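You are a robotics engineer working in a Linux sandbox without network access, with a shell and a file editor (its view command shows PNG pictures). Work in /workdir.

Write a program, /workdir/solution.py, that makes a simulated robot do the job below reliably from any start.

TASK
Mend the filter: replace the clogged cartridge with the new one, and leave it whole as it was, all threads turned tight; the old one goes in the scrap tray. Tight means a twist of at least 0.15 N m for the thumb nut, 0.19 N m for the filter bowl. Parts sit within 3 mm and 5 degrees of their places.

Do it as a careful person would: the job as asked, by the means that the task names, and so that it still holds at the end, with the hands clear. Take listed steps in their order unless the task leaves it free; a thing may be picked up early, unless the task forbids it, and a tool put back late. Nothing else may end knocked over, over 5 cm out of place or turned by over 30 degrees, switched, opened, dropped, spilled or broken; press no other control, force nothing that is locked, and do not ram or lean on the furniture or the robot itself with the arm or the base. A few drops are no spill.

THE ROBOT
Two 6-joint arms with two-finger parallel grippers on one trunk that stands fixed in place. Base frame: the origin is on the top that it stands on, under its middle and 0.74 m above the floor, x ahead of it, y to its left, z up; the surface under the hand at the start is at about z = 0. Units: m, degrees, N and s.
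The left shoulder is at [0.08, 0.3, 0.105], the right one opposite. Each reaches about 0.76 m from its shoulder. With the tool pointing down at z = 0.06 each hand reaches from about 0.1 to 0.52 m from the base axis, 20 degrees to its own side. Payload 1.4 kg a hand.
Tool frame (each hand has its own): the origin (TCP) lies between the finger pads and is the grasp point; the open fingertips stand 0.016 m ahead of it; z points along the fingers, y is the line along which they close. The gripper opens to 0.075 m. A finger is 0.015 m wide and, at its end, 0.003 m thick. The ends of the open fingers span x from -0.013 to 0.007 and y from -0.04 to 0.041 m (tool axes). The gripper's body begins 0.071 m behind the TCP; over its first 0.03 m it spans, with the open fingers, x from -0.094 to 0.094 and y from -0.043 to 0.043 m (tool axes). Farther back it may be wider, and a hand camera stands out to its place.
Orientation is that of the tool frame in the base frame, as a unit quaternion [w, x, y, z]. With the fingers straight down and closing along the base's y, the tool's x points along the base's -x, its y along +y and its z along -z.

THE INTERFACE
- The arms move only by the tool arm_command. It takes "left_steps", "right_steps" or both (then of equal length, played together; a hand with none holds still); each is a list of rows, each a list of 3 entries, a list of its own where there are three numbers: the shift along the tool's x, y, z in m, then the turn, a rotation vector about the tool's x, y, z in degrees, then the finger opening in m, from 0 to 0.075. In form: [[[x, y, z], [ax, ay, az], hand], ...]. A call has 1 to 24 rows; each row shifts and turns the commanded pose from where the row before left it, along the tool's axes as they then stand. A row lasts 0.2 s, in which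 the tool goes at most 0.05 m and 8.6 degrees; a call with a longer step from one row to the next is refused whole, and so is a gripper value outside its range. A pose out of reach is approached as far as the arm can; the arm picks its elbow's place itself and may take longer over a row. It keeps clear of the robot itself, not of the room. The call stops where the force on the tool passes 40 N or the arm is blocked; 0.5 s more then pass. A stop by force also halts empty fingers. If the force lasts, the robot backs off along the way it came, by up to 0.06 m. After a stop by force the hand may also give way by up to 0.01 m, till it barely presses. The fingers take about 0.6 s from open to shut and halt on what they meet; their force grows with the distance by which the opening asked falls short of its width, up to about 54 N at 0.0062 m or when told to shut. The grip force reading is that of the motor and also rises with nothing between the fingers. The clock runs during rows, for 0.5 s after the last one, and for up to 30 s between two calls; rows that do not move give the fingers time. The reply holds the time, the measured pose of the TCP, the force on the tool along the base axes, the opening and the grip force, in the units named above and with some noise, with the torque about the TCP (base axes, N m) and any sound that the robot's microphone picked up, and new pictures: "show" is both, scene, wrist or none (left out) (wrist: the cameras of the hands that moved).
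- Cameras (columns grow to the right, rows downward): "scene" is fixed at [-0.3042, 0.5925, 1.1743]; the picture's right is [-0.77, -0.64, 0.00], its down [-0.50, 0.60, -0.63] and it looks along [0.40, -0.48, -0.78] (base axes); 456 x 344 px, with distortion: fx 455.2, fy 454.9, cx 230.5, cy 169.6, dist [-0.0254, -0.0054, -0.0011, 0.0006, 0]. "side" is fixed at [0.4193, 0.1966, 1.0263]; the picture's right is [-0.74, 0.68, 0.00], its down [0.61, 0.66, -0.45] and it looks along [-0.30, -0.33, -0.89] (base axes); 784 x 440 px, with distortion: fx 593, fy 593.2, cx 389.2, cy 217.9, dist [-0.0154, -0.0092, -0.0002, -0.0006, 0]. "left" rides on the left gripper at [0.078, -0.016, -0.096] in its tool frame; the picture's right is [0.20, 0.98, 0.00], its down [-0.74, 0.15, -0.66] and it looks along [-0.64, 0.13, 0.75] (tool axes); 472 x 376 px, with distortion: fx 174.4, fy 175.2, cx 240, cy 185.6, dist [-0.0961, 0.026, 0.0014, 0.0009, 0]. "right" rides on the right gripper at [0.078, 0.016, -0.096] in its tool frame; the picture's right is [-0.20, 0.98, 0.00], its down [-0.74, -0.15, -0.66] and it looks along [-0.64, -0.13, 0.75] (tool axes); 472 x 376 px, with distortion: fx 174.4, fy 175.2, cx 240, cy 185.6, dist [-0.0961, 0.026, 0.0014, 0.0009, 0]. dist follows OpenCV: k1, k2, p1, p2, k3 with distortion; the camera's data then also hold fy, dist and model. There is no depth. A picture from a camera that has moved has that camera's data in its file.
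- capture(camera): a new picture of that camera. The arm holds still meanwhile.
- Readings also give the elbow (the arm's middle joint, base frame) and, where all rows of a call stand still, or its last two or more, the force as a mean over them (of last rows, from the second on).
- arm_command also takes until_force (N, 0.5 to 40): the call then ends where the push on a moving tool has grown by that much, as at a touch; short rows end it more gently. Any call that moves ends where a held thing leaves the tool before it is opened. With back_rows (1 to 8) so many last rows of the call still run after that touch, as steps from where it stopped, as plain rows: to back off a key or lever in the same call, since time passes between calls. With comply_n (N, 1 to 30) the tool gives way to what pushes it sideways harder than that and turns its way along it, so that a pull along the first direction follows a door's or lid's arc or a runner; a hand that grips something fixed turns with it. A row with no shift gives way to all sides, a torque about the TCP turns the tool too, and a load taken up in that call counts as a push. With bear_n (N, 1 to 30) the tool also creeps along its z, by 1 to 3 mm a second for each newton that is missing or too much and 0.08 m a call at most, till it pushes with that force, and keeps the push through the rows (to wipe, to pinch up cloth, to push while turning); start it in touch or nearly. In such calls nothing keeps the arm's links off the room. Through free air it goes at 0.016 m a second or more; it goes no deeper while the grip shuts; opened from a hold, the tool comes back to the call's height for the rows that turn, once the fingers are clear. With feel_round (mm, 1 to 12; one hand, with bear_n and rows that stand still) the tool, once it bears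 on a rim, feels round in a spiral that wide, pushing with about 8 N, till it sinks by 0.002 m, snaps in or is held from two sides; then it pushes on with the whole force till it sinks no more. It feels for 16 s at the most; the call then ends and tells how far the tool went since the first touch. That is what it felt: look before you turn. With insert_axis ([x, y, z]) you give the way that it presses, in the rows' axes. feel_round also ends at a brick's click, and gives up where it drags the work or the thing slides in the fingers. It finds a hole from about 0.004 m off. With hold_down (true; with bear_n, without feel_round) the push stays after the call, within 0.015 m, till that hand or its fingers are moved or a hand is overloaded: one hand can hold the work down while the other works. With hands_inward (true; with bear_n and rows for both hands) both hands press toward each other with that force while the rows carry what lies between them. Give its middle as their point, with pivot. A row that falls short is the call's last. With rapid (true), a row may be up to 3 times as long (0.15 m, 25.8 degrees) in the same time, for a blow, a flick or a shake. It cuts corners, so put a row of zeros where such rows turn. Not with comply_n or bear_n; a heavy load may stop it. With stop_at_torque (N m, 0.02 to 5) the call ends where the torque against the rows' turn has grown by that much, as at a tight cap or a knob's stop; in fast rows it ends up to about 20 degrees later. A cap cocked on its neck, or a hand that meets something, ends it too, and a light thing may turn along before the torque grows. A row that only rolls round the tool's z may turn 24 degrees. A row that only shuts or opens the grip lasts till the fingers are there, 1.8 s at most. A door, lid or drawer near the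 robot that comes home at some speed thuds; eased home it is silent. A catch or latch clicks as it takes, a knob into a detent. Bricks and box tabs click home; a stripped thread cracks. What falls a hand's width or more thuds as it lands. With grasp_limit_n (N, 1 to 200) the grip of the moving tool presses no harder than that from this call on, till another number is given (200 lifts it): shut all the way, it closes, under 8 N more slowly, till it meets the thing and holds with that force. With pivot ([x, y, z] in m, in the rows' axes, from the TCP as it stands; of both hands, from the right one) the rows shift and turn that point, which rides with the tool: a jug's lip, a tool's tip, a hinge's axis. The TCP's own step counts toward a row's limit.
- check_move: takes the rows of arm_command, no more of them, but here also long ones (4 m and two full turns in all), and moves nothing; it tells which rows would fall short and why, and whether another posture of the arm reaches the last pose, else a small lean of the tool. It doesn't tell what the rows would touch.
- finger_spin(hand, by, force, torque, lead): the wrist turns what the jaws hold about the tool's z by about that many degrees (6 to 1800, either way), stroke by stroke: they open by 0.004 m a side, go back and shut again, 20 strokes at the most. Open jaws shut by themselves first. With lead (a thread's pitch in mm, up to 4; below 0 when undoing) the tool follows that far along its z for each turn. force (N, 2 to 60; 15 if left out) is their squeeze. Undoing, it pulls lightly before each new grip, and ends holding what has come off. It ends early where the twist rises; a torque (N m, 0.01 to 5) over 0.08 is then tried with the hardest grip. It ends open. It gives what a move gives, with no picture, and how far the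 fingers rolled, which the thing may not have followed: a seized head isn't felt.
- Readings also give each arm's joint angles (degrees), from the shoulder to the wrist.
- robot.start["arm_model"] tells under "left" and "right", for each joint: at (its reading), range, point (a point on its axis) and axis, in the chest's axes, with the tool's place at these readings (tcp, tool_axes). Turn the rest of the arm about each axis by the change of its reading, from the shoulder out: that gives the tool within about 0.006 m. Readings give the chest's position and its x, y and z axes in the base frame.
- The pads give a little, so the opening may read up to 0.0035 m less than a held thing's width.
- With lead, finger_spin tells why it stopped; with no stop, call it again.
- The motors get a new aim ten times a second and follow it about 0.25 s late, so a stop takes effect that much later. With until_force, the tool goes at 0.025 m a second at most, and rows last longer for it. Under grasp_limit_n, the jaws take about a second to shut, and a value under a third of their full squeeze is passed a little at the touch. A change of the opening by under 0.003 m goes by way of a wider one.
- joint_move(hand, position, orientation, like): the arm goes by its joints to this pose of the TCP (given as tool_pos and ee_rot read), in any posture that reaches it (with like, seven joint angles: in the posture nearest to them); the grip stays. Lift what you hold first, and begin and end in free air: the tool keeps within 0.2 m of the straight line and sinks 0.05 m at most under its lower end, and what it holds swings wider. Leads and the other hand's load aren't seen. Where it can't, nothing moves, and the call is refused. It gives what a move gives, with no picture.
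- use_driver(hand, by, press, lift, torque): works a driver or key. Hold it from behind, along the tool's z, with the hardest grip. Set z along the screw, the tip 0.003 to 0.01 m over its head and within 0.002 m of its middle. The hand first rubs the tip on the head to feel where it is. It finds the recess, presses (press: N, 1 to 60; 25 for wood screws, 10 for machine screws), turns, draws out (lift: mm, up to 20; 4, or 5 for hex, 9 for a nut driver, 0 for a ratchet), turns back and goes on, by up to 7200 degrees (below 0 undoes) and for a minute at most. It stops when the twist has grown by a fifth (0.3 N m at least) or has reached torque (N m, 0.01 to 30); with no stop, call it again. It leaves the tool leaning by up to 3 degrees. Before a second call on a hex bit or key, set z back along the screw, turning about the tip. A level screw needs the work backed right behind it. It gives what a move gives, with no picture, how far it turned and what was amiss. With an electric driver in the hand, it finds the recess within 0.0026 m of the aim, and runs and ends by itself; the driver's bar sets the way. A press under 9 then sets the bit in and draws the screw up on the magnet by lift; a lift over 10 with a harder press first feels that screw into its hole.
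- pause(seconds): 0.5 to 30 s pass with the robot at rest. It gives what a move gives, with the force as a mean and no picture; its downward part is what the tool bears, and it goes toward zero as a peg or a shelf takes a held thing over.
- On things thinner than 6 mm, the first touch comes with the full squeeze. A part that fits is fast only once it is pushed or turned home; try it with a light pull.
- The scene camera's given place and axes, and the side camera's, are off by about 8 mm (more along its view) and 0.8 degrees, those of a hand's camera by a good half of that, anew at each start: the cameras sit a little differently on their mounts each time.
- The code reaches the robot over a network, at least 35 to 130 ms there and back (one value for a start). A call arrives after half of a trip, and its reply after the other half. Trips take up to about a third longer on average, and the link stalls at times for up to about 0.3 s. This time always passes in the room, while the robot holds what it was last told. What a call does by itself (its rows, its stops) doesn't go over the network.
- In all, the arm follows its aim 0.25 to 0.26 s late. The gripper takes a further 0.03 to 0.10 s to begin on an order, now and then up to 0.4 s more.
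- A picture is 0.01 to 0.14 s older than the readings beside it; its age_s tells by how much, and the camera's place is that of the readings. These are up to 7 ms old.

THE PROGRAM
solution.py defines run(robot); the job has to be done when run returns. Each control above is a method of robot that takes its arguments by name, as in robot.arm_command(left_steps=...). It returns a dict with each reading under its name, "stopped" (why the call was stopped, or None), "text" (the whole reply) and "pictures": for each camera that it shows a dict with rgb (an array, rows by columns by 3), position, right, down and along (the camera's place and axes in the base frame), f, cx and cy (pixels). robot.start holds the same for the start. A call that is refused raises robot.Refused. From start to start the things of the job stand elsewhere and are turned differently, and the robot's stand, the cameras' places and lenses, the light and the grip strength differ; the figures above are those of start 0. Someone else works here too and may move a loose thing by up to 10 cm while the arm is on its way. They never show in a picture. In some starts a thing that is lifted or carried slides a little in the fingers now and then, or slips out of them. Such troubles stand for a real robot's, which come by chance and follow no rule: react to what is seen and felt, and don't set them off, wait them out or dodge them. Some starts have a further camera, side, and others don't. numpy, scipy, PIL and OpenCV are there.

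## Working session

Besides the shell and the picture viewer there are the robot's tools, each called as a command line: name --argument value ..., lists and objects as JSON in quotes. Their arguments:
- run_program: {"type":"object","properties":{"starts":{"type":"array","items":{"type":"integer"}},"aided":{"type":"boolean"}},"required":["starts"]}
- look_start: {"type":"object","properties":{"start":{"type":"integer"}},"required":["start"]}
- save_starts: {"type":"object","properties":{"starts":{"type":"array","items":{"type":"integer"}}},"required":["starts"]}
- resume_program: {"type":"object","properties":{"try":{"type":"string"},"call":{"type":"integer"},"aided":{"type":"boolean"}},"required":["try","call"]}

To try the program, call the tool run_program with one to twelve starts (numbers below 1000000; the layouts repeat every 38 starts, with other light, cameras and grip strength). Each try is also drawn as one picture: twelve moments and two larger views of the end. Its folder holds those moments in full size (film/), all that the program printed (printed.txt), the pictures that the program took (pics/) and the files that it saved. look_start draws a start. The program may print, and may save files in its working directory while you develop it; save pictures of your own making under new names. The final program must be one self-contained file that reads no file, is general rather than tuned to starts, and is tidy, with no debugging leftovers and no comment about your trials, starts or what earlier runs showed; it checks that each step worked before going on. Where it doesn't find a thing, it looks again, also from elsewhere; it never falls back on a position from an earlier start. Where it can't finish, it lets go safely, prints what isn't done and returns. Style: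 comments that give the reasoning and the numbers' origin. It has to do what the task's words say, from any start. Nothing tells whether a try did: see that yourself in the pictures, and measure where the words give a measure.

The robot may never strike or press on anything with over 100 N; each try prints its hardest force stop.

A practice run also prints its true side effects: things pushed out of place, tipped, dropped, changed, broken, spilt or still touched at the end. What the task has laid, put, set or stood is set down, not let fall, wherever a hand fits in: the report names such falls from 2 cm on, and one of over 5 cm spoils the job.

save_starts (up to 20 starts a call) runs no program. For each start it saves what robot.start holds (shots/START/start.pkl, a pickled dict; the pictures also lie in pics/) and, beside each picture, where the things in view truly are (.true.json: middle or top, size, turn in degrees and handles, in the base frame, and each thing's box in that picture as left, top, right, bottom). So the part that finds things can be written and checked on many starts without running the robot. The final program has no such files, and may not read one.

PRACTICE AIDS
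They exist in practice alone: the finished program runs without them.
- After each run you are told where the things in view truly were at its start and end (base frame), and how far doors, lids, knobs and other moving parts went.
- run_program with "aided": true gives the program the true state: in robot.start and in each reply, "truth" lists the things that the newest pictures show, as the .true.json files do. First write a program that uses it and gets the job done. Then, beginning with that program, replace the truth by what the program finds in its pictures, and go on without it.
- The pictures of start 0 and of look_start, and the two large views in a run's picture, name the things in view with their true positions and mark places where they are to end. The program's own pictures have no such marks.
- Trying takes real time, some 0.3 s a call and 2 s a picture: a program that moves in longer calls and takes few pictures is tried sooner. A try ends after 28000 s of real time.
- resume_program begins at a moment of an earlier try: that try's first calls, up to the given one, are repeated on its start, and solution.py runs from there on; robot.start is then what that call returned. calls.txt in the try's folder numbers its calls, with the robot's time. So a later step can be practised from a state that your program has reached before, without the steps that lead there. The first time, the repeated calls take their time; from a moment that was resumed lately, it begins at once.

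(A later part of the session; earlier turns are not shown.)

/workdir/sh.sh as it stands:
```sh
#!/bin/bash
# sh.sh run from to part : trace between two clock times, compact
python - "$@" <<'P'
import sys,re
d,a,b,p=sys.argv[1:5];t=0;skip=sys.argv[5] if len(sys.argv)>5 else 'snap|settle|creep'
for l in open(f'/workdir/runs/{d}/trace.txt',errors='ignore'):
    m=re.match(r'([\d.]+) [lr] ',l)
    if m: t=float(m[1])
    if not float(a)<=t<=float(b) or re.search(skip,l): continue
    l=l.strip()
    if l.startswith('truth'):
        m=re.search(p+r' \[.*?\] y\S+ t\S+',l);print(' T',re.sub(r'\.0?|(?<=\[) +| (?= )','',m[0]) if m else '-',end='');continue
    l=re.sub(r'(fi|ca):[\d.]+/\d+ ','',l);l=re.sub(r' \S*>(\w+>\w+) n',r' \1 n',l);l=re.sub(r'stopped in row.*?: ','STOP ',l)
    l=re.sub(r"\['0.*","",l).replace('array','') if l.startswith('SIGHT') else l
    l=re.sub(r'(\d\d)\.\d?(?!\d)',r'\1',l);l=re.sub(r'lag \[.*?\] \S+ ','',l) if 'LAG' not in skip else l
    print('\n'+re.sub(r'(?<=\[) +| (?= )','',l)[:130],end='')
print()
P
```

run_program --starts '[39,51,53,55,58,60,61,62,63,64]' --aided true

```text
start 39: the program ran to its end; ended at 789 s after 566 calls; force stops 0; side effects: none; picture: runs/033_start39/film.png
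truly, at the start (base frame, m): cartridge middle [0.337, 0.106, 0.022], turned 2.0 degrees; thumb nut middle [0.22, 0.05, 0.103], turned -90.0 degrees; filter bowl middle [0.22, 0.05, 0.084], turned -90.0 degrees; clogged cartridge middle [0.22, 0.05, 0.074], turned -90.0 degrees; scrap top [0.221, 0.242, 0.004], turned -85.0 degrees; scrap tray middle [0.221, 0.242, 0.018], turned -85.0 degrees; leaflet middle [0.537, 0.106, 0.133], turned -71.0 degrees; dust mask middle [0.6, 0.55, 0.032], turned -70.0 degrees
truly, at the end (base frame, m): cartridge middle [0.256, 0.112, 0.023], turned -29.0 degrees; thumb nut middle [0.26, 0.428, 0.007], turned -72.0 degrees; filter bowl middle [0.079, 0.016, 0.027], turned -8.0 degrees; clogged cartridge middle [0.215, 0.235, 0.026], turned -26.0 degrees; scrap top [0.221, 0.242, 0.004], turned -85.0 degrees; scrap tray middle [0.221, 0.242, 0.018], turned -85.0 degrees; leaflet middle [0.537, 0.106, 0.133], turned -71.0 degrees
DROP put:fil travel tilt 0 z 140. @130
DROP ins:new travel tilt 21 z 138. @370
EXC Unfinished('the new cartridge was not found') wrap>work>attempt>insert>take>pick>search
cpu 48 clock 789 looks 67

start 51: the program ran to its end; ended at 988 s after 681 calls; force stops 0; side effects: vf scrap is still touched; picture: runs/033_start51/film.png
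truly, at the start (base frame, m): cartridge middle [0.244, -0.188, 0.022], turned 156.0 degrees; thumb nut middle [0.27, 0.0, 0.103], turned -90.0 degrees; filter bowl middle [0.27, 0.0, 0.084], turned -90.0 degrees; clogged cartridge middle [0.27, 0.0, 0.074], turned -90.0 degrees; scrap top [0.241, 0.279, 0.004], turned -113.0 degrees; scrap tray middle [0.241, 0.279, 0.018], turned -113.0 degrees; leaflet middle [0.511, -0.01, 0.133], turned -89.0 degrees; dust mask middle [0.65, 0.5, 0.032], turned -70.0 degrees
truly, at the end (base frame, m): cartridge middle [0.269, 0.0, 0.074], turned 140.0 degrees; thumb nut middle [0.27, 0.0, 0.103], turned 140.0 degrees; filter bowl middle [0.346, 0.255, 0.027], turned 147.0 degrees; clogged cartridge middle [0.261, 0.292, 0.026], turned -45.0 degrees; scrap top [0.267, 0.307, 0.004], turned -111.0 degrees; scrap tray middle [0.267, 0.307, 0.017], turned -111.0 degrees; leaflet middle [0.515, -0.012, 0.133], turned -90.0 degrees; dust mask middle [0.65, 0.5, 0.032], turned -70.0 degrees
DROP put:thu draw_off tilt 0 z 137. @291
DROP scr:fil travel tilt 0 z 140. @797
the left arm was held back. @846
the left arm was held back. @847
the left arm was held back. @848
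the left arm was held back. @852
the right arm was held back. @896
the right arm was held back. @902
the left arm was held back. @983
EXC Unfinished('the filter bowl gave trouble time and again') wrap>work>attempt
cpu 47 clock 988 looks 80

start 53: the program ran to its end; ended at 948 s after 668 calls; force stops 0; side effects: none; picture: runs/033_start53/film.png
truly, at the start (base frame, m): cartridge middle [0.269, -0.13, 0.022], turned -21.0 degrees; thumb nut middle [0.27, 0.0, 0.103], turned -90.0 degrees; filter bowl middle [0.27, 0.0, 0.084], turned -90.0 degrees; clogged cartridge middle [0.27, 0.0, 0.074], turned -90.0 degrees; scrap top [0.22, 0.228, 0.004], turned -60.0 degrees; scrap tray middle [0.22, 0.228, 0.018], turned -60.0 degrees; leaflet middle [0.543, -0.008, 0.133], turned -100.0 degrees; dust mask middle [0.65, 0.5, 0.032], turned -70.0 degrees
truly, at the end (base frame, m): cartridge middle [0.269, 0.0, 0.074], turned -65.0 degrees; thumb nut middle [0.27, 0.0, 0.103], turned -80.0 degrees; filter bowl middle [0.27, 0.0, 0.084], turned -102.0 degrees; clogged cartridge middle [0.22, 0.23, 0.026], turned -54.0 degrees; scrap top [0.22, 0.228, 0.004], turned -60.0 degrees; scrap tray middle [0.22, 0.228, 0.018], turned -60.0 degrees
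DROP put:fil draw_off tilt 0 z 119. @126
the thumb nut does not go on. @547
cpu 31 clock 948 looks 60

start 55: the program ran to its end; ended at 835 s after 604 calls; force stops 0; side effects: none; picture: runs/033_start55/film.png
truly, at the start (base frame, m): cartridge middle [0.272, -0.224, 0.022], turned -127.0 degrees; thumb nut middle [0.22, -0.05, 0.103], turned -90.0 degrees; filter bowl middle [0.22, -0.05, 0.084], turned -90.0 degrees; clogged cartridge middle [0.22, -0.05, 0.074], turned -90.0 degrees; scrap top [0.231, 0.216, 0.004], turned -104.0 degrees; leaflet middle [0.482, -0.135, 0.133], turned -76.0 degrees; scrap tray middle [0.231, 0.216, 0.018], turned -104.0 degrees; dust mask middle [0.6, 0.45, 0.032], turned -70.0 degrees
truly, at the end (base frame, m): cartridge middle [0.22, -0.049, 0.074], turned -115.0 degrees; thumb nut middle [0.22, -0.05, 0.103], turned -62.0 degrees; filter bowl middle [0.22, -0.05, 0.084], turned -139.0 degrees; clogged cartridge middle [0.224, 0.215, 0.026], turned -51.0 degrees; scrap top [0.231, 0.216, 0.004], turned -104.0 degrees; scrap tray middle [0.231, 0.216, 0.018], turned -104.0 degrees; leaflet middle [0.482, -0.135, 0.133], turned -76.0 degrees
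DROP put:fil draw_off tilt 0 z 95. @112
DROP ins:new travel tilt 0 z 138. @406
cpu 26 clock 834 looks 52

start 58: the program ran to its end; ended at 809 s after 583 calls; force stops 0; side effects: none; picture: runs/033_start58/film.png
truly, at the start (base frame, m): cartridge middle [0.341, -0.183, 0.022], turned -13.0 degrees; thumb nut middle [0.27, -0.05, 0.103], turned -90.0 degrees; filter bowl middle [0.27, -0.05, 0.084], turned -90.0 degrees; clogged cartridge middle [0.27, -0.05, 0.074], turned -90.0 degrees; scrap top [0.139, 0.11, 0.004], turned -73.0 degrees; leaflet middle [0.585, -0.124, 0.133], turned -105.0 degrees; dust mask middle [0.65, 0.45, 0.032], turned -70.0 degrees; scrap tray middle [0.139, 0.11, 0.018], turned -73.0 degrees
truly, at the end (base frame, m): cartridge middle [0.27, -0.049, 0.074], turned -16.0 degrees; thumb nut middle [0.27, -0.05, 0.103], turned -68.0 degrees; filter bowl middle [0.27, -0.05, 0.084], turned 55.0 degrees; clogged cartridge middle [0.14, 0.103, 0.026], turned -56.0 degrees; scrap top [0.139, 0.11, 0.004], turned -73.0 degrees; scrap tray middle [0.139, 0.11, 0.018], turned -73.0 degrees; leaflet middle [0.585, -0.124, 0.133], turned -105.0 degrees
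DROP scr:fil rise tilt 14 z 140. @641
cpu 26 clock 809 looks 51

start 60: the program ran to its end; ended at 937 s after 682 calls; force stops 0; side effects: none; picture: runs/033_start60/film.png
truly, at the start (base frame, m): cartridge middle [0.298, -0.382, 0.022], turned 23.0 degrees; thumb nut middle [0.27, -0.1, 0.103], turned -90.0 degrees; filter bowl middle [0.27, -0.1, 0.084], turned -90.0 degrees; clogged cartridge middle [0.27, -0.1, 0.074], turned -90.0 degrees; scrap top [0.212, 0.182, 0.004], turned -69.0 degrees; leaflet middle [0.495, -0.236, 0.133], turned -96.0 degrees; scrap tray middle [0.212, 0.182, 0.018], turned -69.0 degrees; dust mask middle [0.65, 0.4, 0.032], turned -70.0 degrees
truly, at the end (base frame, m): cartridge middle [0.271, -0.1, 0.074], turned 87.0 degrees; thumb nut middle [0.27, -0.1, 0.103], turned -38.0 degrees; filter bowl middle [0.27, -0.1, 0.084], turned 14.0 degrees; clogged cartridge middle [0.212, 0.184, 0.026], turned -36.0 degrees; scrap top [0.213, 0.182, 0.004], turned -69.0 degrees; leaflet middle [0.495, -0.236, 0.133], turned -96.0 degrees; scrap tray middle [0.213, 0.182, 0.018], turned -69.0 degrees
DROP scr:thu travel tilt 14 z 136. @478
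the fingers missed the thumb nut. @512
the fingers missed the thumb nut. @548
cpu 32 clock 937 looks 60

start 61: the program ran to its end; ended at 1241 s after 1009 calls; force stops 0; side effects: none; picture: runs/033_start61/film.png
truly, at the start (base frame, m): cartridge middle [0.242, -0.241, 0.022], turned 34.0 degrees; thumb nut middle [0.27, 0.0, 0.103], turned -90.0 degrees; filter bowl middle [0.27, 0.0, 0.084], turned -90.0 degrees; clogged cartridge middle [0.27, 0.0, 0.074], turned -90.0 degrees; scrap top [0.249, 0.254, 0.004], turned -97.0 degrees; scrap tray middle [0.249, 0.254, 0.018], turned -97.0 degrees; leaflet middle [0.599, 0.12, 0.133], turned -92.0 degrees; dust mask middle [0.65, 0.5, 0.032], turned -70.0 degrees
truly, at the end (base frame, m): cartridge middle [0.271, 0.0, 0.074], turned 2.0 degrees; thumb nut middle [0.275, -0.194, 0.007], turned 161.0 degrees; filter bowl middle [0.131, -0.074, 0.042], turned -51.0 degrees; clogged cartridge middle [0.245, 0.238, 0.026], turned -53.0 degrees; scrap top [0.249, 0.254, 0.004], turned -97.0 degrees; scrap tray middle [0.249, 0.254, 0.018], turned -97.0 degrees
DROP put:thu travel tilt 14 z 139. @310
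the thumb nut did not catch the thread. @605
the thumb nut did not catch the thread. @687
the thumb nut did not catch the thread. @773
the thumb nut did not catch the thread. @856
the thumb nut did not catch the thread. @946
the thumb nut did not catch the thread. @1032
the thumb nut did not catch the thread. @1118
the thumb nut did not catch the thread. @1205
EXC Unfinished('the thumb nut gave trouble time and again') wrap>work>attempt
cpu 53 clock 1241 looks 124

start 62: the program ran to its end; ended at 809 s after 555 calls; force stops 0; side effects: none; picture: runs/033_start62/film.png
truly, at the start (base frame, m): cartridge middle [0.228, 0.047, 0.022], turned -106.0 degrees; thumb nut middle [0.332, 0.163, 0.103], turned -135.0 degrees; filter bowl middle [0.332, 0.163, 0.084], turned -135.0 degrees; clogged cartridge middle [0.332, 0.163, 0.074], turned -135.0 degrees; scrap top [0.426, 0.407, 0.004], turned -117.0 degrees; scrap tray middle [0.426, 0.407, 0.018], turned -117.0 degrees; leaflet middle [0.498, -0.022, 0.133], turned -139.0 degrees
truly, at the end (base frame, m): cartridge middle [0.333, 0.162, 0.074], turned -75.0 degrees; thumb nut middle [0.332, 0.163, 0.103], turned -52.0 degrees; filter bowl middle [0.332, 0.163, 0.084], turned -13.0 degrees; clogged cartridge middle [0.426, 0.411, 0.026], turned -90.0 degrees; scrap top [0.426, 0.407, 0.004], turned -117.0 degrees; scrap tray middle [0.426, 0.407, 0.018], turned -117.0 degrees
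cpu 23 clock 809 looks 43

start 63: the program ran to its end; ended at 808 s after 573 calls; force stops 0; side effects: none; picture: runs/033_start63/film.png
truly, at the start (base frame, m): cartridge middle [0.134, -0.209, 0.022], turned -48.0 degrees; thumb nut middle [0.27, -0.1, 0.103], turned -90.0 degrees; filter bowl middle [0.27, -0.1, 0.084], turned -90.0 degrees; clogged cartridge middle [0.27, -0.1, 0.074], turned -90.0 degrees; scrap top [0.199, 0.114, 0.004], turned -109.0 degrees; dust mask middle [0.65, 0.4, 0.032], turned -70.0 degrees; scrap tray middle [0.199, 0.114, 0.018], turned -109.0 degrees; leaflet middle [0.6, -0.087, 0.133], turned -89.0 degrees
truly, at the end (base frame, m): cartridge middle [0.27, -0.1, 0.074], turned -26.0 degrees; thumb nut middle [0.27, -0.1, 0.103], turned -69.0 degrees; filter bowl middle [0.27, -0.1, 0.084], turned -84.0 degrees; clogged cartridge middle [0.202, 0.116, 0.026], turned -63.0 degrees; scrap top [0.199, 0.114, 0.004], turned -109.0 degrees; scrap tray middle [0.199, 0.114, 0.018], turned -109.0 degrees
DROP put:fil draw_off tilt 0 z 80. @113
cpu 31 clock 808 looks 46

start 64: the program ran to its end; ended at 910 s after 641 calls; force stops 0; side effects: none; picture: runs/033_start64/film.png
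truly, at the start (base frame, m): cartridge middle [0.191, -0.086, 0.022], turned -91.0 degrees; thumb nut middle [0.27, 0.0, 0.103], turned -90.0 degrees; filter bowl middle [0.27, 0.0, 0.084], turned -90.0 degrees; clogged cartridge middle [0.27, 0.0, 0.074], turned -90.0 degrees; scrap top [0.256, 0.238, 0.004], turned -89.0 degrees; scrap tray middle [0.256, 0.238, 0.018], turned -89.0 degrees; leaflet middle [0.529, -0.061, 0.133], turned -77.0 degrees; dust mask middle [0.65, 0.5, 0.032], turned -70.0 degrees
truly, at the end (base frame, m): cartridge middle [0.271, 0.0, 0.074], turned -154.0 degrees; thumb nut middle [0.27, 0.0, 0.103], turned -78.0 degrees; filter bowl middle [0.27, 0.0, 0.084], turned 25.0 degrees; clogged cartridge middle [0.254, 0.238, 0.026], turned -23.0 degrees; scrap top [0.256, 0.238, 0.004], turned -89.0 degrees; scrap tray middle [0.256, 0.238, 0.018], turned -89.0 degrees
DROP scr:clo draw_off tilt 0 z 70. @348
DROP scr:thu travel tilt 0 z 137. @503
cpu 28 clock 910 looks 54
```

```bash
cd /workdir && ./sh.sh 033_start61 305 400 nut | cut -c1-150 | head -50; echo ......; ./sh.sh 033_start61 540 700 nut | cut -c1-150 | head -90
```

```text
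LOOK 10 fixed p [-0.3 1.5 135] held [-0. -0.3 22 -0. ] T nut [0 1 137] y-45 t1
306 r carry>travel n4 p [-58 -74 138] sp98 F [-2 -4 -4] tz -0.01 op 26 0
307 r carry>travel n2 p [-52 -77 143] sp99 F [0 -3 -2] tz 0.01 op 25 49
309 r travel>open n2 p [-52 -76 143] sp99 F [0 0 0] tz 0.03 op 74 0 ['heard: thud']
310 r carry>travel n2 p [-57 -73 139] sp98 F [0 1 1] tz -0.06 op 74 0
>>> Another go: DROP put:thu travel tilt 14 z 139
312 r recover>open n2 p [-58 -74 138] sp98 F [0 -1 0] tz 0.00 op 55 0
LOOK 11 fixed p [-59 -74 128] T nut [11 -96 6] y-164 t90
314 r approach>open n2 p [-59 -74 128] sp98 F [0 0 0] tz -0.01 op 74 0
315 r rise>go n1 p [-60 -72 142] sp97 F [0 -3 -3] tz 0.04 op 74 0
318 r travel>go n13 p [1.4 4.6 144] sp-0 F [-4 -5 -4] tz 0.08 op 74 0
319 r hover>go n1 p [1.5 5.1 144] sp-0 F [-1 -2 -1] tz 0.01 op 74 0
LOOK 12 fixed p [3.8 4.6 141] T nut [11 -96 6] y-164 t90
325 r hover>go n1 p [4.9 8.3 142] sp-0 F [-2 -3 -3] tz -0.00 op 74 0
LOOK 13 fixed p [0.3 0.9 137] T nut [11 -96 6] y-164 t90
LEVEL thumb nut None ['0.02', '0.02']
SIGHT thumb nut (([13, -101, 13 ]), 'lying 106') 
SIGHT thumb nut (([12 , -102, 13]), 'lying 101') 
WAY right [11 -98 -7.9] sp64 lean 40 True
CHOSE put_aside>take>pick thumb nut right room [174 1.2]
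333 r pick>open n2 p [-7.6 -10 141] sp0 F [-1 -1 -2] tz -0.01 op 74 0
335 r travel>go n8 p [4.5 -108 141] sp65 F [-1 1 0] tz -0.08 op 74 0
LOOK 14 fixed p [5.3 -107 141] T nut [11 -96 6] y-164 t90
SIGHT thumb nut (([12, -102, 12]), 'lying 105') 
338 r close_in>go n5 p [4.4 -112 29] sp66 F [-1 0 2] tz -0.07 op 74 0
340 r close_in>open n2 p [3.8 -112 28] sp66 F [-1 0 1] tz -0.10 op 55 0
LOOK 15 fixed p [4.3 -113 28] T nut [11 -96 6] y-164 t90
SIGHT thumb nut (([12, -104 , 13]), 'lying 101') 
343 r close_in>go n3 p [4.1 -112 -1.7] sp66 F [0 0 2] tz -0.06 op 55 0
LOOK 16 NOFIX p [11 -99 -5.5] T nut [11 -96 6] y-164 t90
SIGHT thumb nut (([12, -104, 13]), 'lying 102') 
347 r close_in>go n1 p [12 -99 -5.9] sp65 F [0 0 4] tz 0.05 op 55 0
351 r close_in>shut n2 p [11 -100 -9.8] sp66 F [2 0 2] tz -0.05 op 25 50
352 r close_in>go n4 p [9.5 -102 25] sp65 F [-5 -1 -1] tz 0.04 op 25 50
355 r rise>go n8 p [9.1 -103 134] sp67 F [-6 -1 -2] tz 0.02 op 25 50
WAY right [60 -144 0. ] sp-60 lean -40 True
CHOSE put_aside>take>pick>park thumb nut right room [110 40]
LOOK 17 fixed p [10 -106 147] held [1.4 0.6 6. 40 ] T nut [8 -98 140] y-162 t90
361 r travel>go n18 p [58 -144 135] sp-53 F [-3 1 -1] tz 0.05 op 25 50
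LOOK 18 fixed p [59 -144 133] held [1.3 0.3 7.2 39] T nut [64 -144 120] y131 t155
364 r set_down>go n8 p [58 -147 22] sp-59 F [-3 0 0] tz 0.01 op 25 49
LOOK 19 fixed p [60 -150 23 ] held [1.4 0.2 7.1 39] T nut [61 -150 8] y134 t170
366 r touch>go n4 p [61 -148 16] sp-59 F [3 -1 7] tz -0.02 op 25 49
368 r set_down>ease n1 p [61 -148 17] sp-59 F [2 -1 1] tz -0.02 op 25 50
369 r set_down>open n2 p [60 -146 17] sp-59 F [0 -1 3] tz -0.05 op 56 0
370 r set_down>go n3 p [58 -145 12] sp-60 F [0 -1 -1] tz 0.02 op 56 0
LOOK 20 fixed p [59 -145 11] T nut [62 -149 0] y134 t180
SIGHT thumb nut (([62 , -149, 1.8]), 'up') ['1.00', '0.26', '0.36', '0.32', '0.32']
374 r rise>go n9 p [57 -145 131] sp-52 F [0 0 -2] tz 0.01 op 56 0
......

540 r hover>go n4 p [0. -0.5 113] sp-0 F [-1 -2 -4] tz -0.05 op 58 0
LOOK 40 fixed p [0.4 0.2 111 ] T nut [62 -144 0] y136 t180
LEVEL new cartridge 51 ['1.00', '0.17']
546 r rise>go n2 p [1.5 -0.8 140] sp-0 F [-2 -2 -2] tz -0.03 op 58 0
WAY right [61 -144 -11] sp0 lean 0 True
CHOSE screw_on>take>pick thumb nut right room [114 27]
547 r pick>open n2 p [3.3 1.7 140] sp-0 F [-1 -1 -1] tz -0.03 op 74 0
549 r travel>go n7 p [-90 -135 142] sp0 F [2 4 2] tz -0.02 op 74 0
550 r travel>go n4 p [-33 -201 140] sp1 F [0 0 1] tz 0.06 op 74 0
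552 r travel>go n5 p [65 -144 141] sp1 F [-4 -4 -3] tz 0.01 op 74 0
LOOK 41 fixed p [66 -144 140] T nut [62 -144 0] y136 t180
SIGHT thumb nut (([61, -144, -0.2]), 'up') ['1.00', '0.97', '0.47', '0.50', '0.34', '0.39']
555 r close_in>go n6 p [64 -144 16] sp0 F [5 3 1] tz -0.10 op 74 0
557 r close_in>open n2 p [63 -145 14] sp0 F [-2 -1 0] tz -0.01 op 56 0
LOOK 42 fixed p [63 -146 14] T nut [62 -144 0] y136 t180
SIGHT thumb nut (([61, -145, -0.3]), 'up') ['1.00', '1.00', '0.43', '0.40', '0.28', '0.40']
560 r close_in>go n2 p [63 -146 -5.7] sp0 F [-1 0 3] tz -0.01 op 56 0
LOOK 43 fixed p [61 -145 -8.5] T nut [62 -144 0] y136 t180
SIGHT thumb nut (([61, -145, -0.9]), 'up') 
562 r close_in>go n1 p [61 -144 -12] sp-0 F [0 0 1] tz 0.03 op 56 0
564 r close_in>shut n2 p [61 -144 -12] sp-0 F [2 1 1] tz 0.01 op 25 48
566 r close_in>go n4 p [59 -145 23] sp-0 F [0 -1 -2] tz -0.02 op 25 49
568 r rise>go n8 p [58 -144 137] sp-0 F [-2 -1 -1] tz -0.01 op 25 49
LOOK 44 fixed p [59 -143 135] held [-0.1 -0.2 20 0.2] T nut [60 -143 138] y136 t180
571 r travel>go n5 p [-36 -198 139] sp-0 F [-1 -2 -1] tz 0.03 op 25 49
574 r travel>go n16 p [-94 -133 139] sp99 F [0 1 1] tz -0.06 op 25 48
576 r travel>go n7 p [-1.2 3.3 137 ] sp100 F [-3 -6 -4] tz -0.06 op 25 48
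LOOK 45 fixed p [-2.1 4.7 134] held [0. -0.2 21 0.1] T nut [-2 5 136] y-99 t180
578 r hover>go n2 p [-3.1 1.5 113 ] sp100 F [1 2 1] tz -0.04 op 25 48
LOOK 46 fixed p [-0.9 0.1 116] held [0.1 -0.2 21 0.1] T nut [-1 1 118] y-100 t179
581 r touch>go n1 p [-3.3 -3.7 113] sp100 F [4 6 2] tz -0.01 op 25 48
588 r touch>go n3 p [0.7 -1.2 116] sp100 F [-1 -3 -1] tz 0.01 op 25 49
602 r screw_on>roll n24 p [-0.7 0.6 98] sp-100 F [3 3 3] tz 0.10 op 25 49
603 r screw_on>ease n1 p [-0.3 0.1 98] sp-100 F [1 1 0] tz 0.00 op 25 48
604 r screw_on>comes_off n3 p [-0.7 0.7 110] sp-100 F [0 0 0] tz 0.03 op 25 48
>>> Another go: the thumb nut did not catch the thread.
605 r put_away>ease n1 p [-0.6 0.8 110] sp-100 F [0 -1 0] tz 0.00 op 25 49
606 r put_away>comes_off n3 p [-0.3 -0.4 122] sp-100 F [-2 -2 -4] tz -0.03 op 25 48
607 r rise>go n2 p [-0.1 0.6 143] sp-100 F [-2 -2 -2] tz -0.02 op 25 48
WAY right [-13 -159 0. ] sp30 lean -0 True
CHOSE recover>put_away>park thumb nut right room [101 27]
LOOK 47 fixed p [0.1 0.7 141] held [0.7 -0.3 20 0.3] T nut [1 0 143] y61 t179
611 r travel>go n7 p [-93 -136 142] sp-99 F [1 2 1] tz -0.04 op 25 48
614 r travel>go n14 p [-46 -182 142] sp29 F [-2 -2 -3] tz -0.07 op 25 48
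615 r travel>go n2 p [-15 -158 142] sp29 F [2 2 2] tz 0.03 op 25 48
LOOK 48 fixed p [-16 -158 142] held [0.7 -0.1 20 0.3] T nut [-16 -157 143] y171 t180
618 r set_down>go n8 p [-14 -157 30] sp29 F [0 0 2] tz 0.01 op 25 48
LOOK 49 fixed p [-13 -158 29] held [0.7 -0.2 20 0.3] T nut [-14 -157 30] y171 t180
620 r touch>go n3 p [-14 -158 11] sp30 F [0 -1 2] tz -0.01 op 25 48
627 r set_down>ease n1 p [-14 -160 -0.2] sp30 F [1 1 -1] tz 0.00 op 25 48
628 r set_down>open n2 p [-14 -160 -0.3] sp30 F [0 0 -1] tz 0.00 op 56 0
629 r set_down>go n3 p [-14 -161 19] sp30 F [-2 -2 -2] tz 0.00 op 56 0
LOOK 50 fixed p [-14 -160 19] T nut [-14 -160 0] y171 t180
SIGHT thumb nut (([-14, -161, -0.3]), 'up') ['1.00', '0.42', '0.44', '0.43', '0.35']
633 r rise>go n9 p [-15 -162 142] sp30 F [-3 -2 -4] tz -0.02 op 56 0
WAY right [-14 -161 -11] sp30 lean 0 True
CHOSE screw_on>take>pick thumb nut right room [100 29]
634 r pick>open n2 p [-15 -162 142] sp30 F [0 1 -1] tz -0.00 op 74 0
635 r travel>go n1 p [-14 -162 143 ] sp30 F [0 1 1] tz -0.08 op 74 0
LOOK 51 fixed p [-15 -161 142] T nut [-14 -160 0] y171 t180
SIGHT thumb nut (([-13, -159, -0.1]), 'up') 
638 r close_in>go n6 p [-12 -159 19] sp30 F [0 0 1] tz 0.04 op 74 0
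640 r close_in>open n2 p [-13 -159 18] sp30 F [-1 -1 0] tz -0.01 op 55 0
LOOK 52 fixed p [-13 -160 17] T nut [-14 -160 0] y171 t180
SIGHT thumb nut (([-14, -161, -0.6]), 'up') 
642 r close_in>go n2 p [-14 -161 -3.5] sp30 F [-2 -4 1] tz 0.05 op 55 0
LOOK 53 fixed p [-14 -161 -9.4] T nut [-14 -160 0] y171 t180
SIGHT thumb nut (([-14, -161, -0.8]), 'up') 
645 r close_in>go n1 p [-14 -161 -12] sp30 F [0 0 2] tz -0.02 op 55 0
647 r close_in>shut n2 p [-14 -161 -12] sp30 F [0 0 2] tz 0.02 op 25 50
648 r close_in>go n4 p [-15 -162 24] sp30 F [1 1 -2] tz 0.00 op 25 49
650 r rise>go n8 p [-15 -162 135] sp30 F [0 -1 -1] tz 0.02 op 25 49
LOOK 54 fixed p [-14 -161 134] held [-0. -0. 19 0. ] T nut [-14 -161 135] y171 t180
652 r travel>go n2 p [-44 -180 138] sp30 F [2 1 1] tz 0.00 op 25 49
655 r travel>go n12 p [-93 -133 139] sp100 F [1 3 2] tz -0.09 op 25 49
657 r travel>go n7 p [-0.3 0.9 138] sp100 F [-4 -6 -4] tz -0.07 op 25 50
LOOK 55 fixed p [-0.9 2.9 136] held [0. -0.2 19 -0. ] T nut [-1 3 139] y-100 t180
659 r hover>go n2 p [-1.1 0.6 113] sp100 F [3 6 3] tz 0.03 op 25 49
LOOK 56 fixed p [-0.2 0.1 117] held [0.1 -0.3 19 -0. ] T nut [0 0 119] y-100 t180
663 r touch>go n2 p [-2.2 -4. 113] sp100 F [1 2 2] tz -0.02 op 25 50
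669 r touch>go n3 p [-0.3 0.1 116] sp100 F [-1 -2 -1] tz 0.00 op 25 50
685 r screw_on>roll n24 p [-2. 0.4 100] sp-100 F [-3 -3 -3] tz 0.08 op 25 50
685 r screw_on>ease n1 p [-0.7 0.4 102] sp-100 F [-3 -3 -2] tz 0.01 op 25 50
687 r screw_on>comes_off n3 p [-0.1 0.2 115 ] sp-100 F [-5 -4 -4] tz -0.03 op 25 49
>>> Another go: the thumb nut did not catch the thread.
687 r put_away>ease n1 p [0.5 1. 119] sp-100 F [-1 -2 -1] tz -0.03 op 25 50
689 r put_away>comes_off n3 p [-0.3 0.9 130] sp-100 F [-1 0 -1] tz -0.00 op 25 50
WAY right [-13 -159 0. ] sp-30 lean 0 True
CHOSE recover>put_away>park thumb nut right room [81 31]
```

```bash
cd /workdir && cat q7.py; grep -n "LOOK\|close_in>open" runs/033_start62/trace.txt | grep -A1 "screw_on>take>pick>close_in>open" | cut -c1-100
```

```text
import sys,pickle,numpy as np,cv2
sys.path.insert(0,'.');import sol,ov,util
from sol import *
N={'b':'filter bowl','n':'thumb nut','c':'cartridge','o':'clogged cartridge'}
ims=[]
for a in sys.argv[1:]:
    d,k,n=a.split(':');v,l=ov.view(d,int(k))
    t=[t for t in l['truth'] if t['name']==N[n]][0]
    c=np.array(t['centre'])-l['F0']+[*l['state'][:2],0]
    u=v.pixels(apply(inv(v.pose),c));r=int((0.07 if n=='b' else .035)*175/norm(c-v.pose[:3,3]))+10
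    im=util.crop(v.lens['rgb'],u[0],u[1],r,1);im=cv2.resize(im,(300,300),interpolation=cv2.INTER_CUBIC)
    ims.append(np.uint8(np.clip(im*1.5,0,255)))
util.save(util.sheet(ims,5),'ov')
406:449.0 l screw_on>take>pick>close_in>open n2 p [-153.8   13.3   15.7] sp-60 lag [-2.1  0.5  2. ] 
408:   LOOK 28 fixed fi:0.78/352 p [-154.    13.9   15.1]  
--
558:666.2 l screw_on>take>pick>close_in>open n2 p [-68.  142.4  85.6] sp0 lag [-1.5  0.6  1.4] -0.2 
560:   LOOK 36 fixed fi:0.87/267 p [-67.9 143.   85.5]  
```

```bash
cd /workdir && python q7.py 033_start62:27:n 033_start62:28:n 033_start62:29:n 033_start61:15:n 033_start61:16:n 033_start61:41:n 033_start61:42:n 033_start61:43:n 033_start61:44:n 033_start61:14:n
```

```text
(no output)
```

View /workdir/view/ov.png

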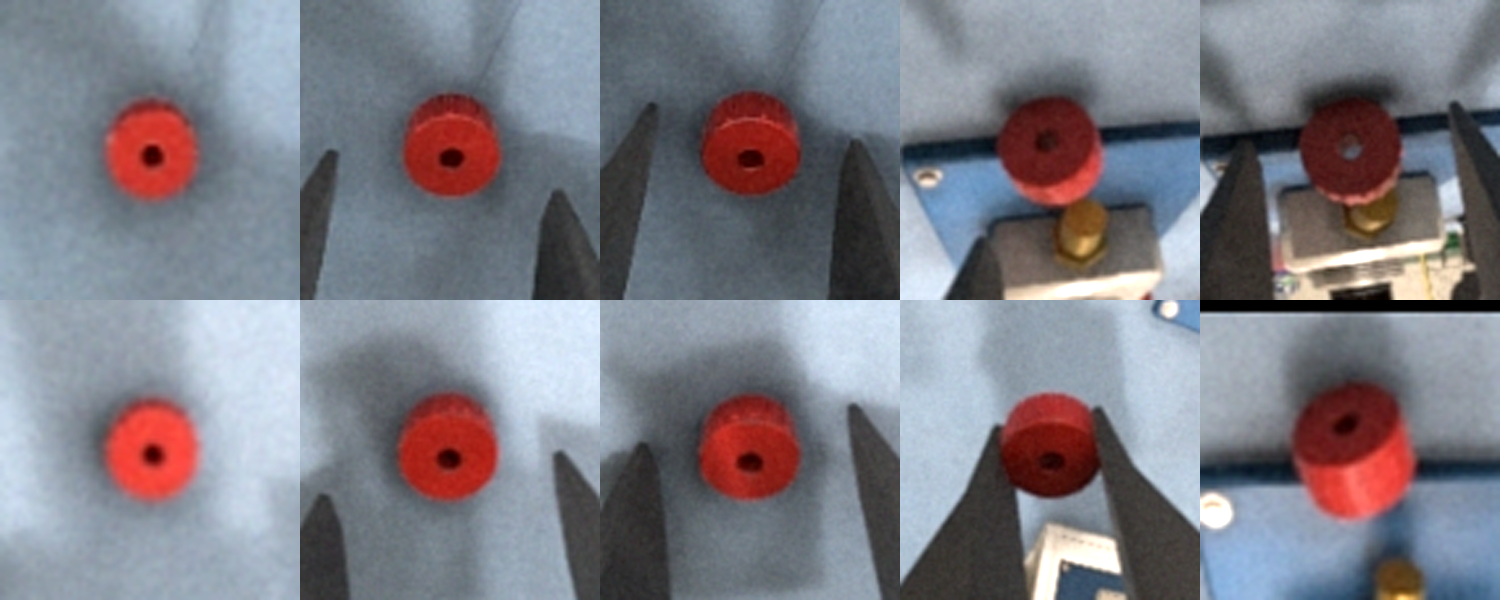

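```bash
cd /workdir && ./sh.sh 033_start51 790 905 bowl | cut -c1-150 | head -70
```

```text
790 l travel>go n2 p [-159 104 137] sp-0 F [1 -2 2] tz 0.03 op 51 29
794 l travel>go n16 p [-92 137 138] sp99 F [2 -3 3] tz -0.08 op 51 30
796 l carry>travel n6 p [-11 21 139 ] sp100 F [-3 4 -6] tz -0.02 op 51 30
797 l travel>open n2 p [-11 21 139] sp100 F [0 1 -2] tz -0.03 op 74 0
>>> Another go: DROP scr:fil travel tilt 0 z 140
798 l recover>open n2 p [-11 21 139] sp100 F [-2 1 -2] tz -0.01 op 74 0
LOOK 54 fixed p [-11 24 160] T bowl [120 216 -15] y-44 t91
800 l approach>open n2 p [-11 24 160] sp100 F [0 1 -2] tz 0.01 op 74 0
803 l travel>go n13 p [1.7 0.6 139] sp0 F [4 -6 4] tz 0.05 op 74 0
804 l hover>go n1 p [1.3 0.1 139] sp0 F [0 0 1] tz 0.05 op 74 0
LOOK 55 fixed p [1.2 -0.1 138] T bowl [70 259 -15] y140 t91
LEVEL filter bowl None ['0.53', '0.56']
SIGHT filter bowl (([149, 247, 27]), 'lying -135') 
SIGHT filter bowl False 
WAY left [118 215 -4.9] sp60 lean 40 True
CHOSE screw_on>take>pick filter bowl left room [-3.5 -3.5]
808 l pick>open n2 p [-6.8 11 142 ] sp0 F [0 -2 0] tz 0.01 op 74 0
810 l travel>go n7 p [-95 137 139] sp1 F [0 -2 3] tz -0.01 op 74 0
814 l travel>go n13 p [-17 249 138 ] sp61 F [1 -1 2] tz -0.02 op 74 0
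815 l travel>go n6 p [116 216 139] sp61 F [-4 3 -4] tz -0.07 op 74 0
LOOK 56 NOFIX p [116 217 139] T bowl [70 259 -15] y140 t91
SIGHT filter bowl (([95, 290 , 28]), 'lying -129') 
WAY left [67 255 -4.1] sp60 lean 40 True
CHOSE screw_on>take>pick filter bowl left room [59 -7. ]
818 l pick>open n2 p [116 217 139] sp61 F [-1 1 -1] tz 0.02 op 74 0
819 l travel>go n3 p [68 252 140 ] sp62 F [2 -1 0] tz -0.01 op 74 0
LOOK 57 NOFIX p [68 252 139] T bowl [70 259 -15] y140 t91
SIGHT filter bowl (([96 , 290, 28]), 'lying -129') ['1.00', '0.48', '1.00', '0.37', '0.49', '1.00', '0.48', '0.20', '0.41', '0.28'
822 l close_in>go n4 p [67 255 58] sp62 F [0 -1 1] tz -0.02 op 74 0
823 l close_in>open n2 p [67 255 58] sp62 F [0 0 1] tz -0.02 op 74 0
LOOK 58 NOFIX p [67 255 58] T bowl [70 259 -15] y140 t91
SIGHT filter bowl (([95, 289, 28]), 'lying -130') ['1.00', '0.61', '1.00', '0.07', '0.59', '1.00', '0.59', '0.43', '0.93', '0.52',
827 l close_in>go n5 p [72 259 23 ] sp60 F [-3 -2 15] tz -0.33 op 74 0
LOOK 59 NOFIX p [72 259 23] T bowl [71 258 -16] y140 t91
SIGHT filter bowl (([87, 278, 25]), 'lying 52') ['1.00', '0.69', '1.00', '0.67', '1.00', '0.69', '0.53', '0.88', '0.68', '0.21', '
831 l rise>go n10 p [71 261 139] sp61 F [0 0 -1] tz 0.09 op 74 0
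WAY left [114 314 -7.3] sp50 lean 0 True
CHOSE screw_on>take>pick filter bowl left room [78 20 ]
832 l pick>open n2 p [80 271 144] sp61 F [0 0 -1] tz 0.02 op 74 0
834 l travel>go n5 p [113 314 140] sp50 F [-6 -2 -4] tz 0.06 op 74 0
LOOK 60 NOFIX p [114 315 140] T bowl [71 258 -16] y140 t91
SIGHT filter bowl (([97, 290, 28]), 'lying -130') 
WAY left [69 256 -4.4] sp59 lean 40 True
CHOSE screw_on>take>pick filter bowl left room [62 -5. ]
836 l pick>open n2 p [106 304 144] sp50 F [-2 -1 -1] tz -0.03 op 74 0
838 l travel>go n5 p [66 256 140] sp60 F [2 -1 2] tz -0.06 op 74 0
LOOK 61 NOFIX p [66 256 140] T bowl [71 258 -16] y140 t91
SIGHT filter bowl (([96, 288, 28]), 'lying -130') ['1.00', '0.53', '1.00', '0.39', '0.55', '1.00', '0.53', '0.27', '0.50', '0.28',
841 l close_in>go n4 p [67 254 57] sp60 F [2 -2 2] tz 0.04 op 74 0
842 l close_in>open n2 p [67 254 57] sp60 F [-1 0 1] tz 0.01 op 74 0
LOOK 62 NOFIX p [67 254 57] T bowl [71 258 -16] y140 t91
SIGHT filter bowl (([96, 288, 27]), 'lying -130') ['1.00', '0.55', '1.00', '0.14', '0.52', '1.00', '0.55', '0.10', '0.33', '0.16',
846 l close_in>go n5 p [76 261 23 ] sp59 F [-3 -3 15] tz -0.35 op 74 0
>>> Another go: the left arm was held back.
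847 l recover>open n2 p [76 261 23] sp59 F [-4 -2 15] tz -0.34 op 74 0
>>> Another go: the left arm was held back.
848 l recover>open n2 p [76 261 23] sp59 F [-2 -2 14] tz -0.33 op 74 0
>>> Another go: the left arm was held back.
849 l recover>open n2 p [76 261 23] sp59 F [-3 -2 14] tz -0.31 op 74 1
851 l rise>go n8 p [72 261 114] sp60 F [-2 0 -4] tz 0.09 op 74 0
>>> Another go: the left arm was held back.
852 l recover>open n2 p [72 260 115] sp60 F [-2 0 0] tz 0.03 op 74 0
853 l rise>go n2 p [71 259 138] sp61 F [4 -3 2] tz -0.10 op 74 0
LOOK 63 NOFIX p [72 259 139 ] T bowl [73 257 -16] y143 t91
855 l approach>open n2 p [72 259 139 ] sp61 F [1 0 1] tz 0.00 op 74 0
857 l travel>go n5 p [-9. 278 140] sp61 F [-1 0 -2] tz 0.09 op 74 0
860 l travel>go n14 p [-94 134 140] sp1 F [2 0 2] tz -0.00 op 74 0
863 l travel>go n7 p [1.4 -0.2 139] sp0 F [3 -6 4] tz 0.06 op 74 0
863 l hover>go n1 p [-0.3 -1.4 139] sp0 F [0 -1 0] tz -0.01 op 74 0
```

View /workdir/runs/033_start51/film.png

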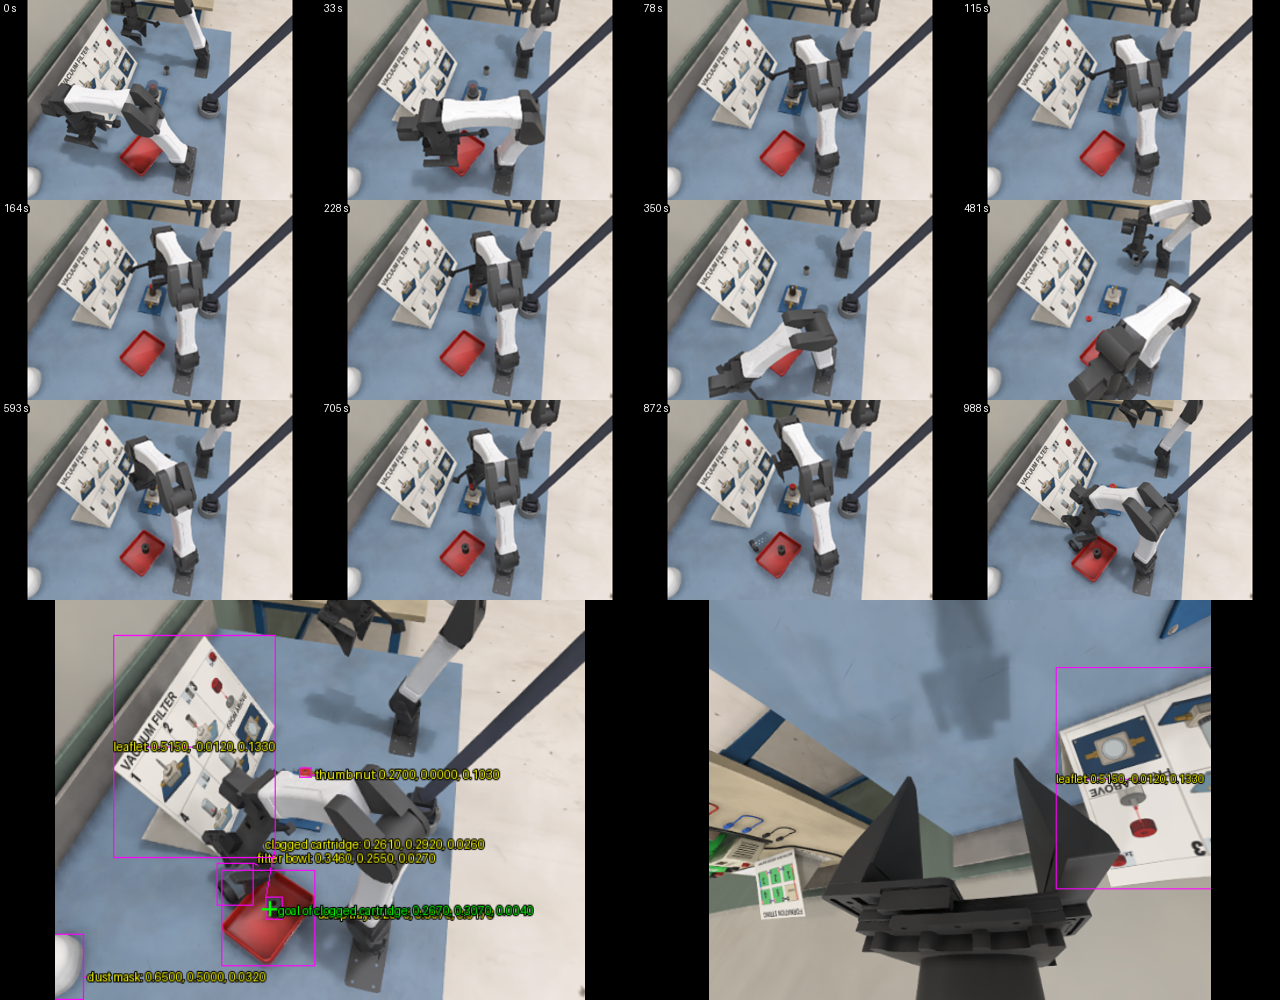

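```bash
cd /workdir && ./sh.sh 033_start60 478 590 nut 'snap|settle|creep|travel|rise|hover|WAY' | cut -c1-130 | head -60; ./sh.sh 033_start53 470 550 nut 'snap|settle|creep|travel|rise|WAY' | cut -c1-130 | head -50
```

```text
478 r recover>open n2 p [-0.4 2.1 136] sp100 F [0 0 1] tz 0.02 op 55 0
LOOK 31 fixed p [0.3 4.3 136] T nut [-130 -54 0] y172 t0
481 r approach>open n2 p [0.3 4.2 136] sp100 F [0 1 1] tz 0.02 op 74 0
LOOK 32 fixed p [1.6 0.3 138] T nut [-130 -54 0] y172 t0
LEVEL thumb nut None ['0.02', '0.00']
SIGHT thumb nut (([-131, -53, -0.3]), 'up') 
SIGHT thumb nut False 
CHOSE screw_on>take>pick thumb nut right room [20 5.7]
493 r pick>open n2 p [1.6 0.3 139 ] sp-0 F [-1 -2 0] tz 0.02 op 74 0
LOOK 33 fixed p [-131 -52 137] T nut [-130 -54 0] y172 t0
SIGHT thumb nut (([-130, -53, -0.2]), 'up') 
500 r close_in>go n6 p [-132 -49 11] sp29 F [0 0 3] tz 0.01 op 74 1
501 r close_in>open n2 p [-132 -50 10 ] sp29 F [0 1 0] tz -0.01 op 55 0
LOOK 34 fixed p [-134 -50 10] T nut [-130 -54 0] y172 t0
SIGHT thumb nut (([-132 , -54 , 0.5]), 'up') ['1.00', '0.98', '0.31', '0.42', '0.57', '0.33']
504 r close_in>go n2 p [-132 -50 -7.9] sp29 F [-1 0 8] tz -0.07 op 55 0
LOOK 35 fixed p [-131 -52 -7.5] T nut [-130 -54 0] y172 t0
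SIGHT thumb nut (([-132, -54 , 0.8]), 'up') 
508 r close_in>go n1 p [-131 -52 -7.8] sp30 F [-2 0 9] tz 0.00 op 55 0
511 r close_in>shut n2 p [-131 -50 -8.7] sp30 F [-1 0 14] tz 0.05 op 44 54
>>> Another go: the fingers missed the thumb nut.
513 r recover>open n2 p [-132 -51 -7.8] sp30 F [0 0 0] tz -0.01 op 55 0
LOOK 36 fixed p [-133 -64 130] T nut [-130 -54 0] y172 t0
518 r approach>open n2 p [-133 -64 130] sp32 F [0 -1 -2] tz -0.03 op 74 0
LOOK 37 fixed p [1.5 0.1 139] T nut [-130 -54 0] y172 t0
LEVEL thumb nut None ['0.07', '0.01']
SIGHT thumb nut (([-131, -53, -0.1]), 'up') 
SIGHT thumb nut False 
CHOSE screw_on>take>pick thumb nut right room [32 6.7]
527 r pick>open n2 p [1.5 0.1 139] sp-0 F [-1 -2 -2] tz -0.01 op 74 0
LOOK 38 fixed p [-132 -48 139] T nut [-130 -54 0] y172 t0
SIGHT thumb nut (([-131, -52, -0.2]), 'up') 
535 r close_in>go n6 p [-129 -48 16] sp59 F [-2 1 -1] tz -0.13 op 74 0
536 r close_in>open n2 p [-128 -47 16 ] sp59 F [0 -1 1] tz -0.04 op 55 0
LOOK 39 fixed p [-129 -47 15] T nut [-130 -54 0] y172 t0
SIGHT thumb nut (([-131, -53, 0.2]), 'up') 
539 r close_in>go n2 p [-130 -48 -5.4] sp59 F [0 1 1] tz -0.03 op 55 0
LOOK 40 fixed p [-132 -53 -8.5] T nut [-130 -54 0] y172 t0
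SIGHT thumb nut (([-131, -53, -0.4]), 'up') 
543 r close_in>go n1 p [-131 -53 -8.8] sp59 F [0 1 5] tz -0.01 op 55 0
548 r close_in>shut n2 p [-132 -51 -10 ] sp60 F [-1 0 13] tz 0.04 op 43 54
>>> Another go: the fingers missed the thumb nut.
549 r recover>open n2 p [-133 -51 -9.2] sp60 F [1 0 0] tz 0.04 op 55 0
LOOK 41 fixed p [-132 -53 128] T nut [-130 -54 0] y172 t0
554 r approach>open n2 p [-132 -53 129 ] sp60 F [0 0 -1] tz 0.01 op 75 0
LOOK 42 fixed p [2.4 -0.8 139] T nut [-130 -54 0] y172 t0
LOOK 43 fixed p [-1.7 0.1 139] T nut [-130 -54 0] y172 t0
LEVEL thumb nut None ['0.05', '0.02']
SIGHT thumb nut (([-131, -53, -0.2]), 'up') 
SIGHT thumb nut False 
CHOSE screw_on>take>pick thumb nut right room [29 6.7]
569 r pick>open n2 p [-1.7 -0. 139] sp-0 F [2 1 0] tz 0.02 op 75 0
LOOK 44 fixed p [-131 -52 139] T nut [-130 -54 0] y172 t0
SIGHT thumb nut (([-130, -54, -0.2]), 'up') 
577 r close_in>go n6 p [-132 -51 16] sp-91 F [1 1 3] tz 0.04 op 75 0
578 r close_in>open n2 p [-132 -51 16] sp-91 F [0 0 1] tz -0.01 op 55 0
LOOK 45 fixed p [-133 -53 15] T nut [-130 -54 0] y172 t0
SIGHT thumb nut (([-132 , -54, -0.9]), 'up') 
580 r close_in>go n2 p [-135 -53 -6.9] sp-92 F [0 -2 1] tz 0.01 op 55 0

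470 l pick>open n2 p [-118 456 197] sp0 F [0 1 0] tz 0.01 op 74 0
LOOK 32 fixed p [115 300 147] T nut [112 299 0] y-96 t0
SIGHT thumb nut (([114, 299 , -0.2]), 'up') ['1.00', '0.81', '0.51', '0.60', '0.47', '0.41', '0.48', '0.27', '0.24']
478 l close_in>go n6 p [115 298 24 ] sp-0 F [1 0 1] tz 0.01 op 74 0
480 l close_in>open n2 p [114 298 22] sp-0 F [0 -1 0] tz 0.01 op 55 0
LOOK 33 NOFIX p [114 298 22] T nut [112 299 0] y-96 t0
SIGHT thumb nut (([113, 299, -0.2]), 'up') 
483 l close_in>go n2 p [114 298 2.3] sp-0 F [0 0 0] tz -0.01 op 55 0
LOOK 34 NOFIX p [114 298 2.3] T nut [112 299 0] y-96 t0
SIGHT thumb nut (([113, 299, -0.3]), 'up') 
484 l close_in>go n1 p [114 299 -0.7] sp-0 F [0 0 1] tz 0.01 op 55 0
486 l close_in>shut n2 p [115 299 -0.3] sp-0 F [6 0 3] tz 0.07 op 25 53
487 l close_in>go n6 p [115 298 35] sp-0 F [6 -1 1] tz 0.04 op 25 52
LOOK 35 fixed p [115 298 146] held [1.8 0.4 33 -0.7] T nut [115 298 149] y-107 t5
LOOK 36 fixed p [0.9 -0.5 148] held [1.9 0.4 33 -0.8] T nut [1 -1 153] y-61 t4
499 l hover>go n2 p [-0.1 1.1 127] sp100 F [3 -3 2] tz 0.01 op 25 52
LOOK 37 fixed p [-0.7 0.6 126] held [1.8 0.3 33 -0.7] T nut [0 0 131] y-61 t3
501 l touch>go n2 p [-3.6 3.2 119] sp100 F [5 -6 4] tz -0.04 op 25 52
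508 l touch>go n3 p [-0.2 -1.2 122] sp100 F [-2 2 -2] tz 0.06 op 25 52
510 l touch>go n1 p [-0.9 0.5 120] sp100 F [0 0 -1] tz 0.03 op 25 52
511 l touch>go n1 p [-1.6 -0.4 120] sp100 F [-2 1 -1] tz 0.01 op 25 52
513 l touch>go n1 p [0.2 1. 120] sp99 F [-1 1 -1] tz 0.03 op 25 52
514 l touch>go n1 p [0.7 -1. 121] sp99 F [-2 2 -1] tz -0.00 op 25 52
516 l touch>go n1 p [-0.3 -1. 120] sp99 F [2 -2 1] tz -0.03 op 25 52
519 l touch>go n2 p [1.2 -1.1 122 ] sp100 F [-1 2 -2] tz -0.04 op 25 52
521 l touch>go n1 p [-1.4 1.4 119] sp100 F [5 -6 2] tz 0.02 op 25 52
524 l touch>go n2 p [-2. -1. 121] sp99 F [-3 4 -3] tz 0.04 op 25 52
526 l touch>go n1 p [-0.5 0.2 121] sp100 F [4 -4 2] tz 0.03 op 25 52
529 l touch>go n2 p [1.1 -2.3 121] sp99 F [-4 4 -5] tz 0.05 op 25 52
530 l touch>go n1 p [1.8 -0.3 120] sp99 F [0 -1 -1] tz 0.00 op 25 52
533 l touch>go n1 p [2.3 0.6 121] sp99 F [-3 3 -3] tz 0.03 op 25 52
534 l touch>go n1 p [-0.5 1.2 119] sp99 F [1 -1 0] tz -0.06 op 25 52
536 l touch>go n1 p [-1.9 -0.5 122] sp100 F [-2 1 -1] tz 0.02 op 25 52
538 l touch>go n2 p [0.8 0.4 120] sp99 F [0 -1 0] tz 0.03 op 25 52
541 l touch>go n2 p [3.5 -2.2 121] sp99 F [-3 4 -3] tz 0.10 op 25 52
543 l touch>go n1 p [-2.8 -1.3 118] sp100 F [2 -1 1] tz -0.02 op 25 51
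545 l touch>go n2 p [2.1 -1.6 121] sp99 F [-2 1 0] tz 0.01 op 25 52
>>> Another go: the thumb nut does not go on.
547 l put_away>ease n1 p [2.5 0.7 127] sp99 F [-4 4 -5] tz 0.03 op 25 52
548 l put_away>comes_off n3 p [2.7 0.6 139] sp99 F [0 -2 0] tz 0.03 op 25 52
CHOSE recover>put_away>park thumb nut left room [42 42]
LOOK 38 fixed p [2.3 -0.5 139 ] held [3.1 0. 31 -0.4] T nut [3 0 142] y-61 t3
```

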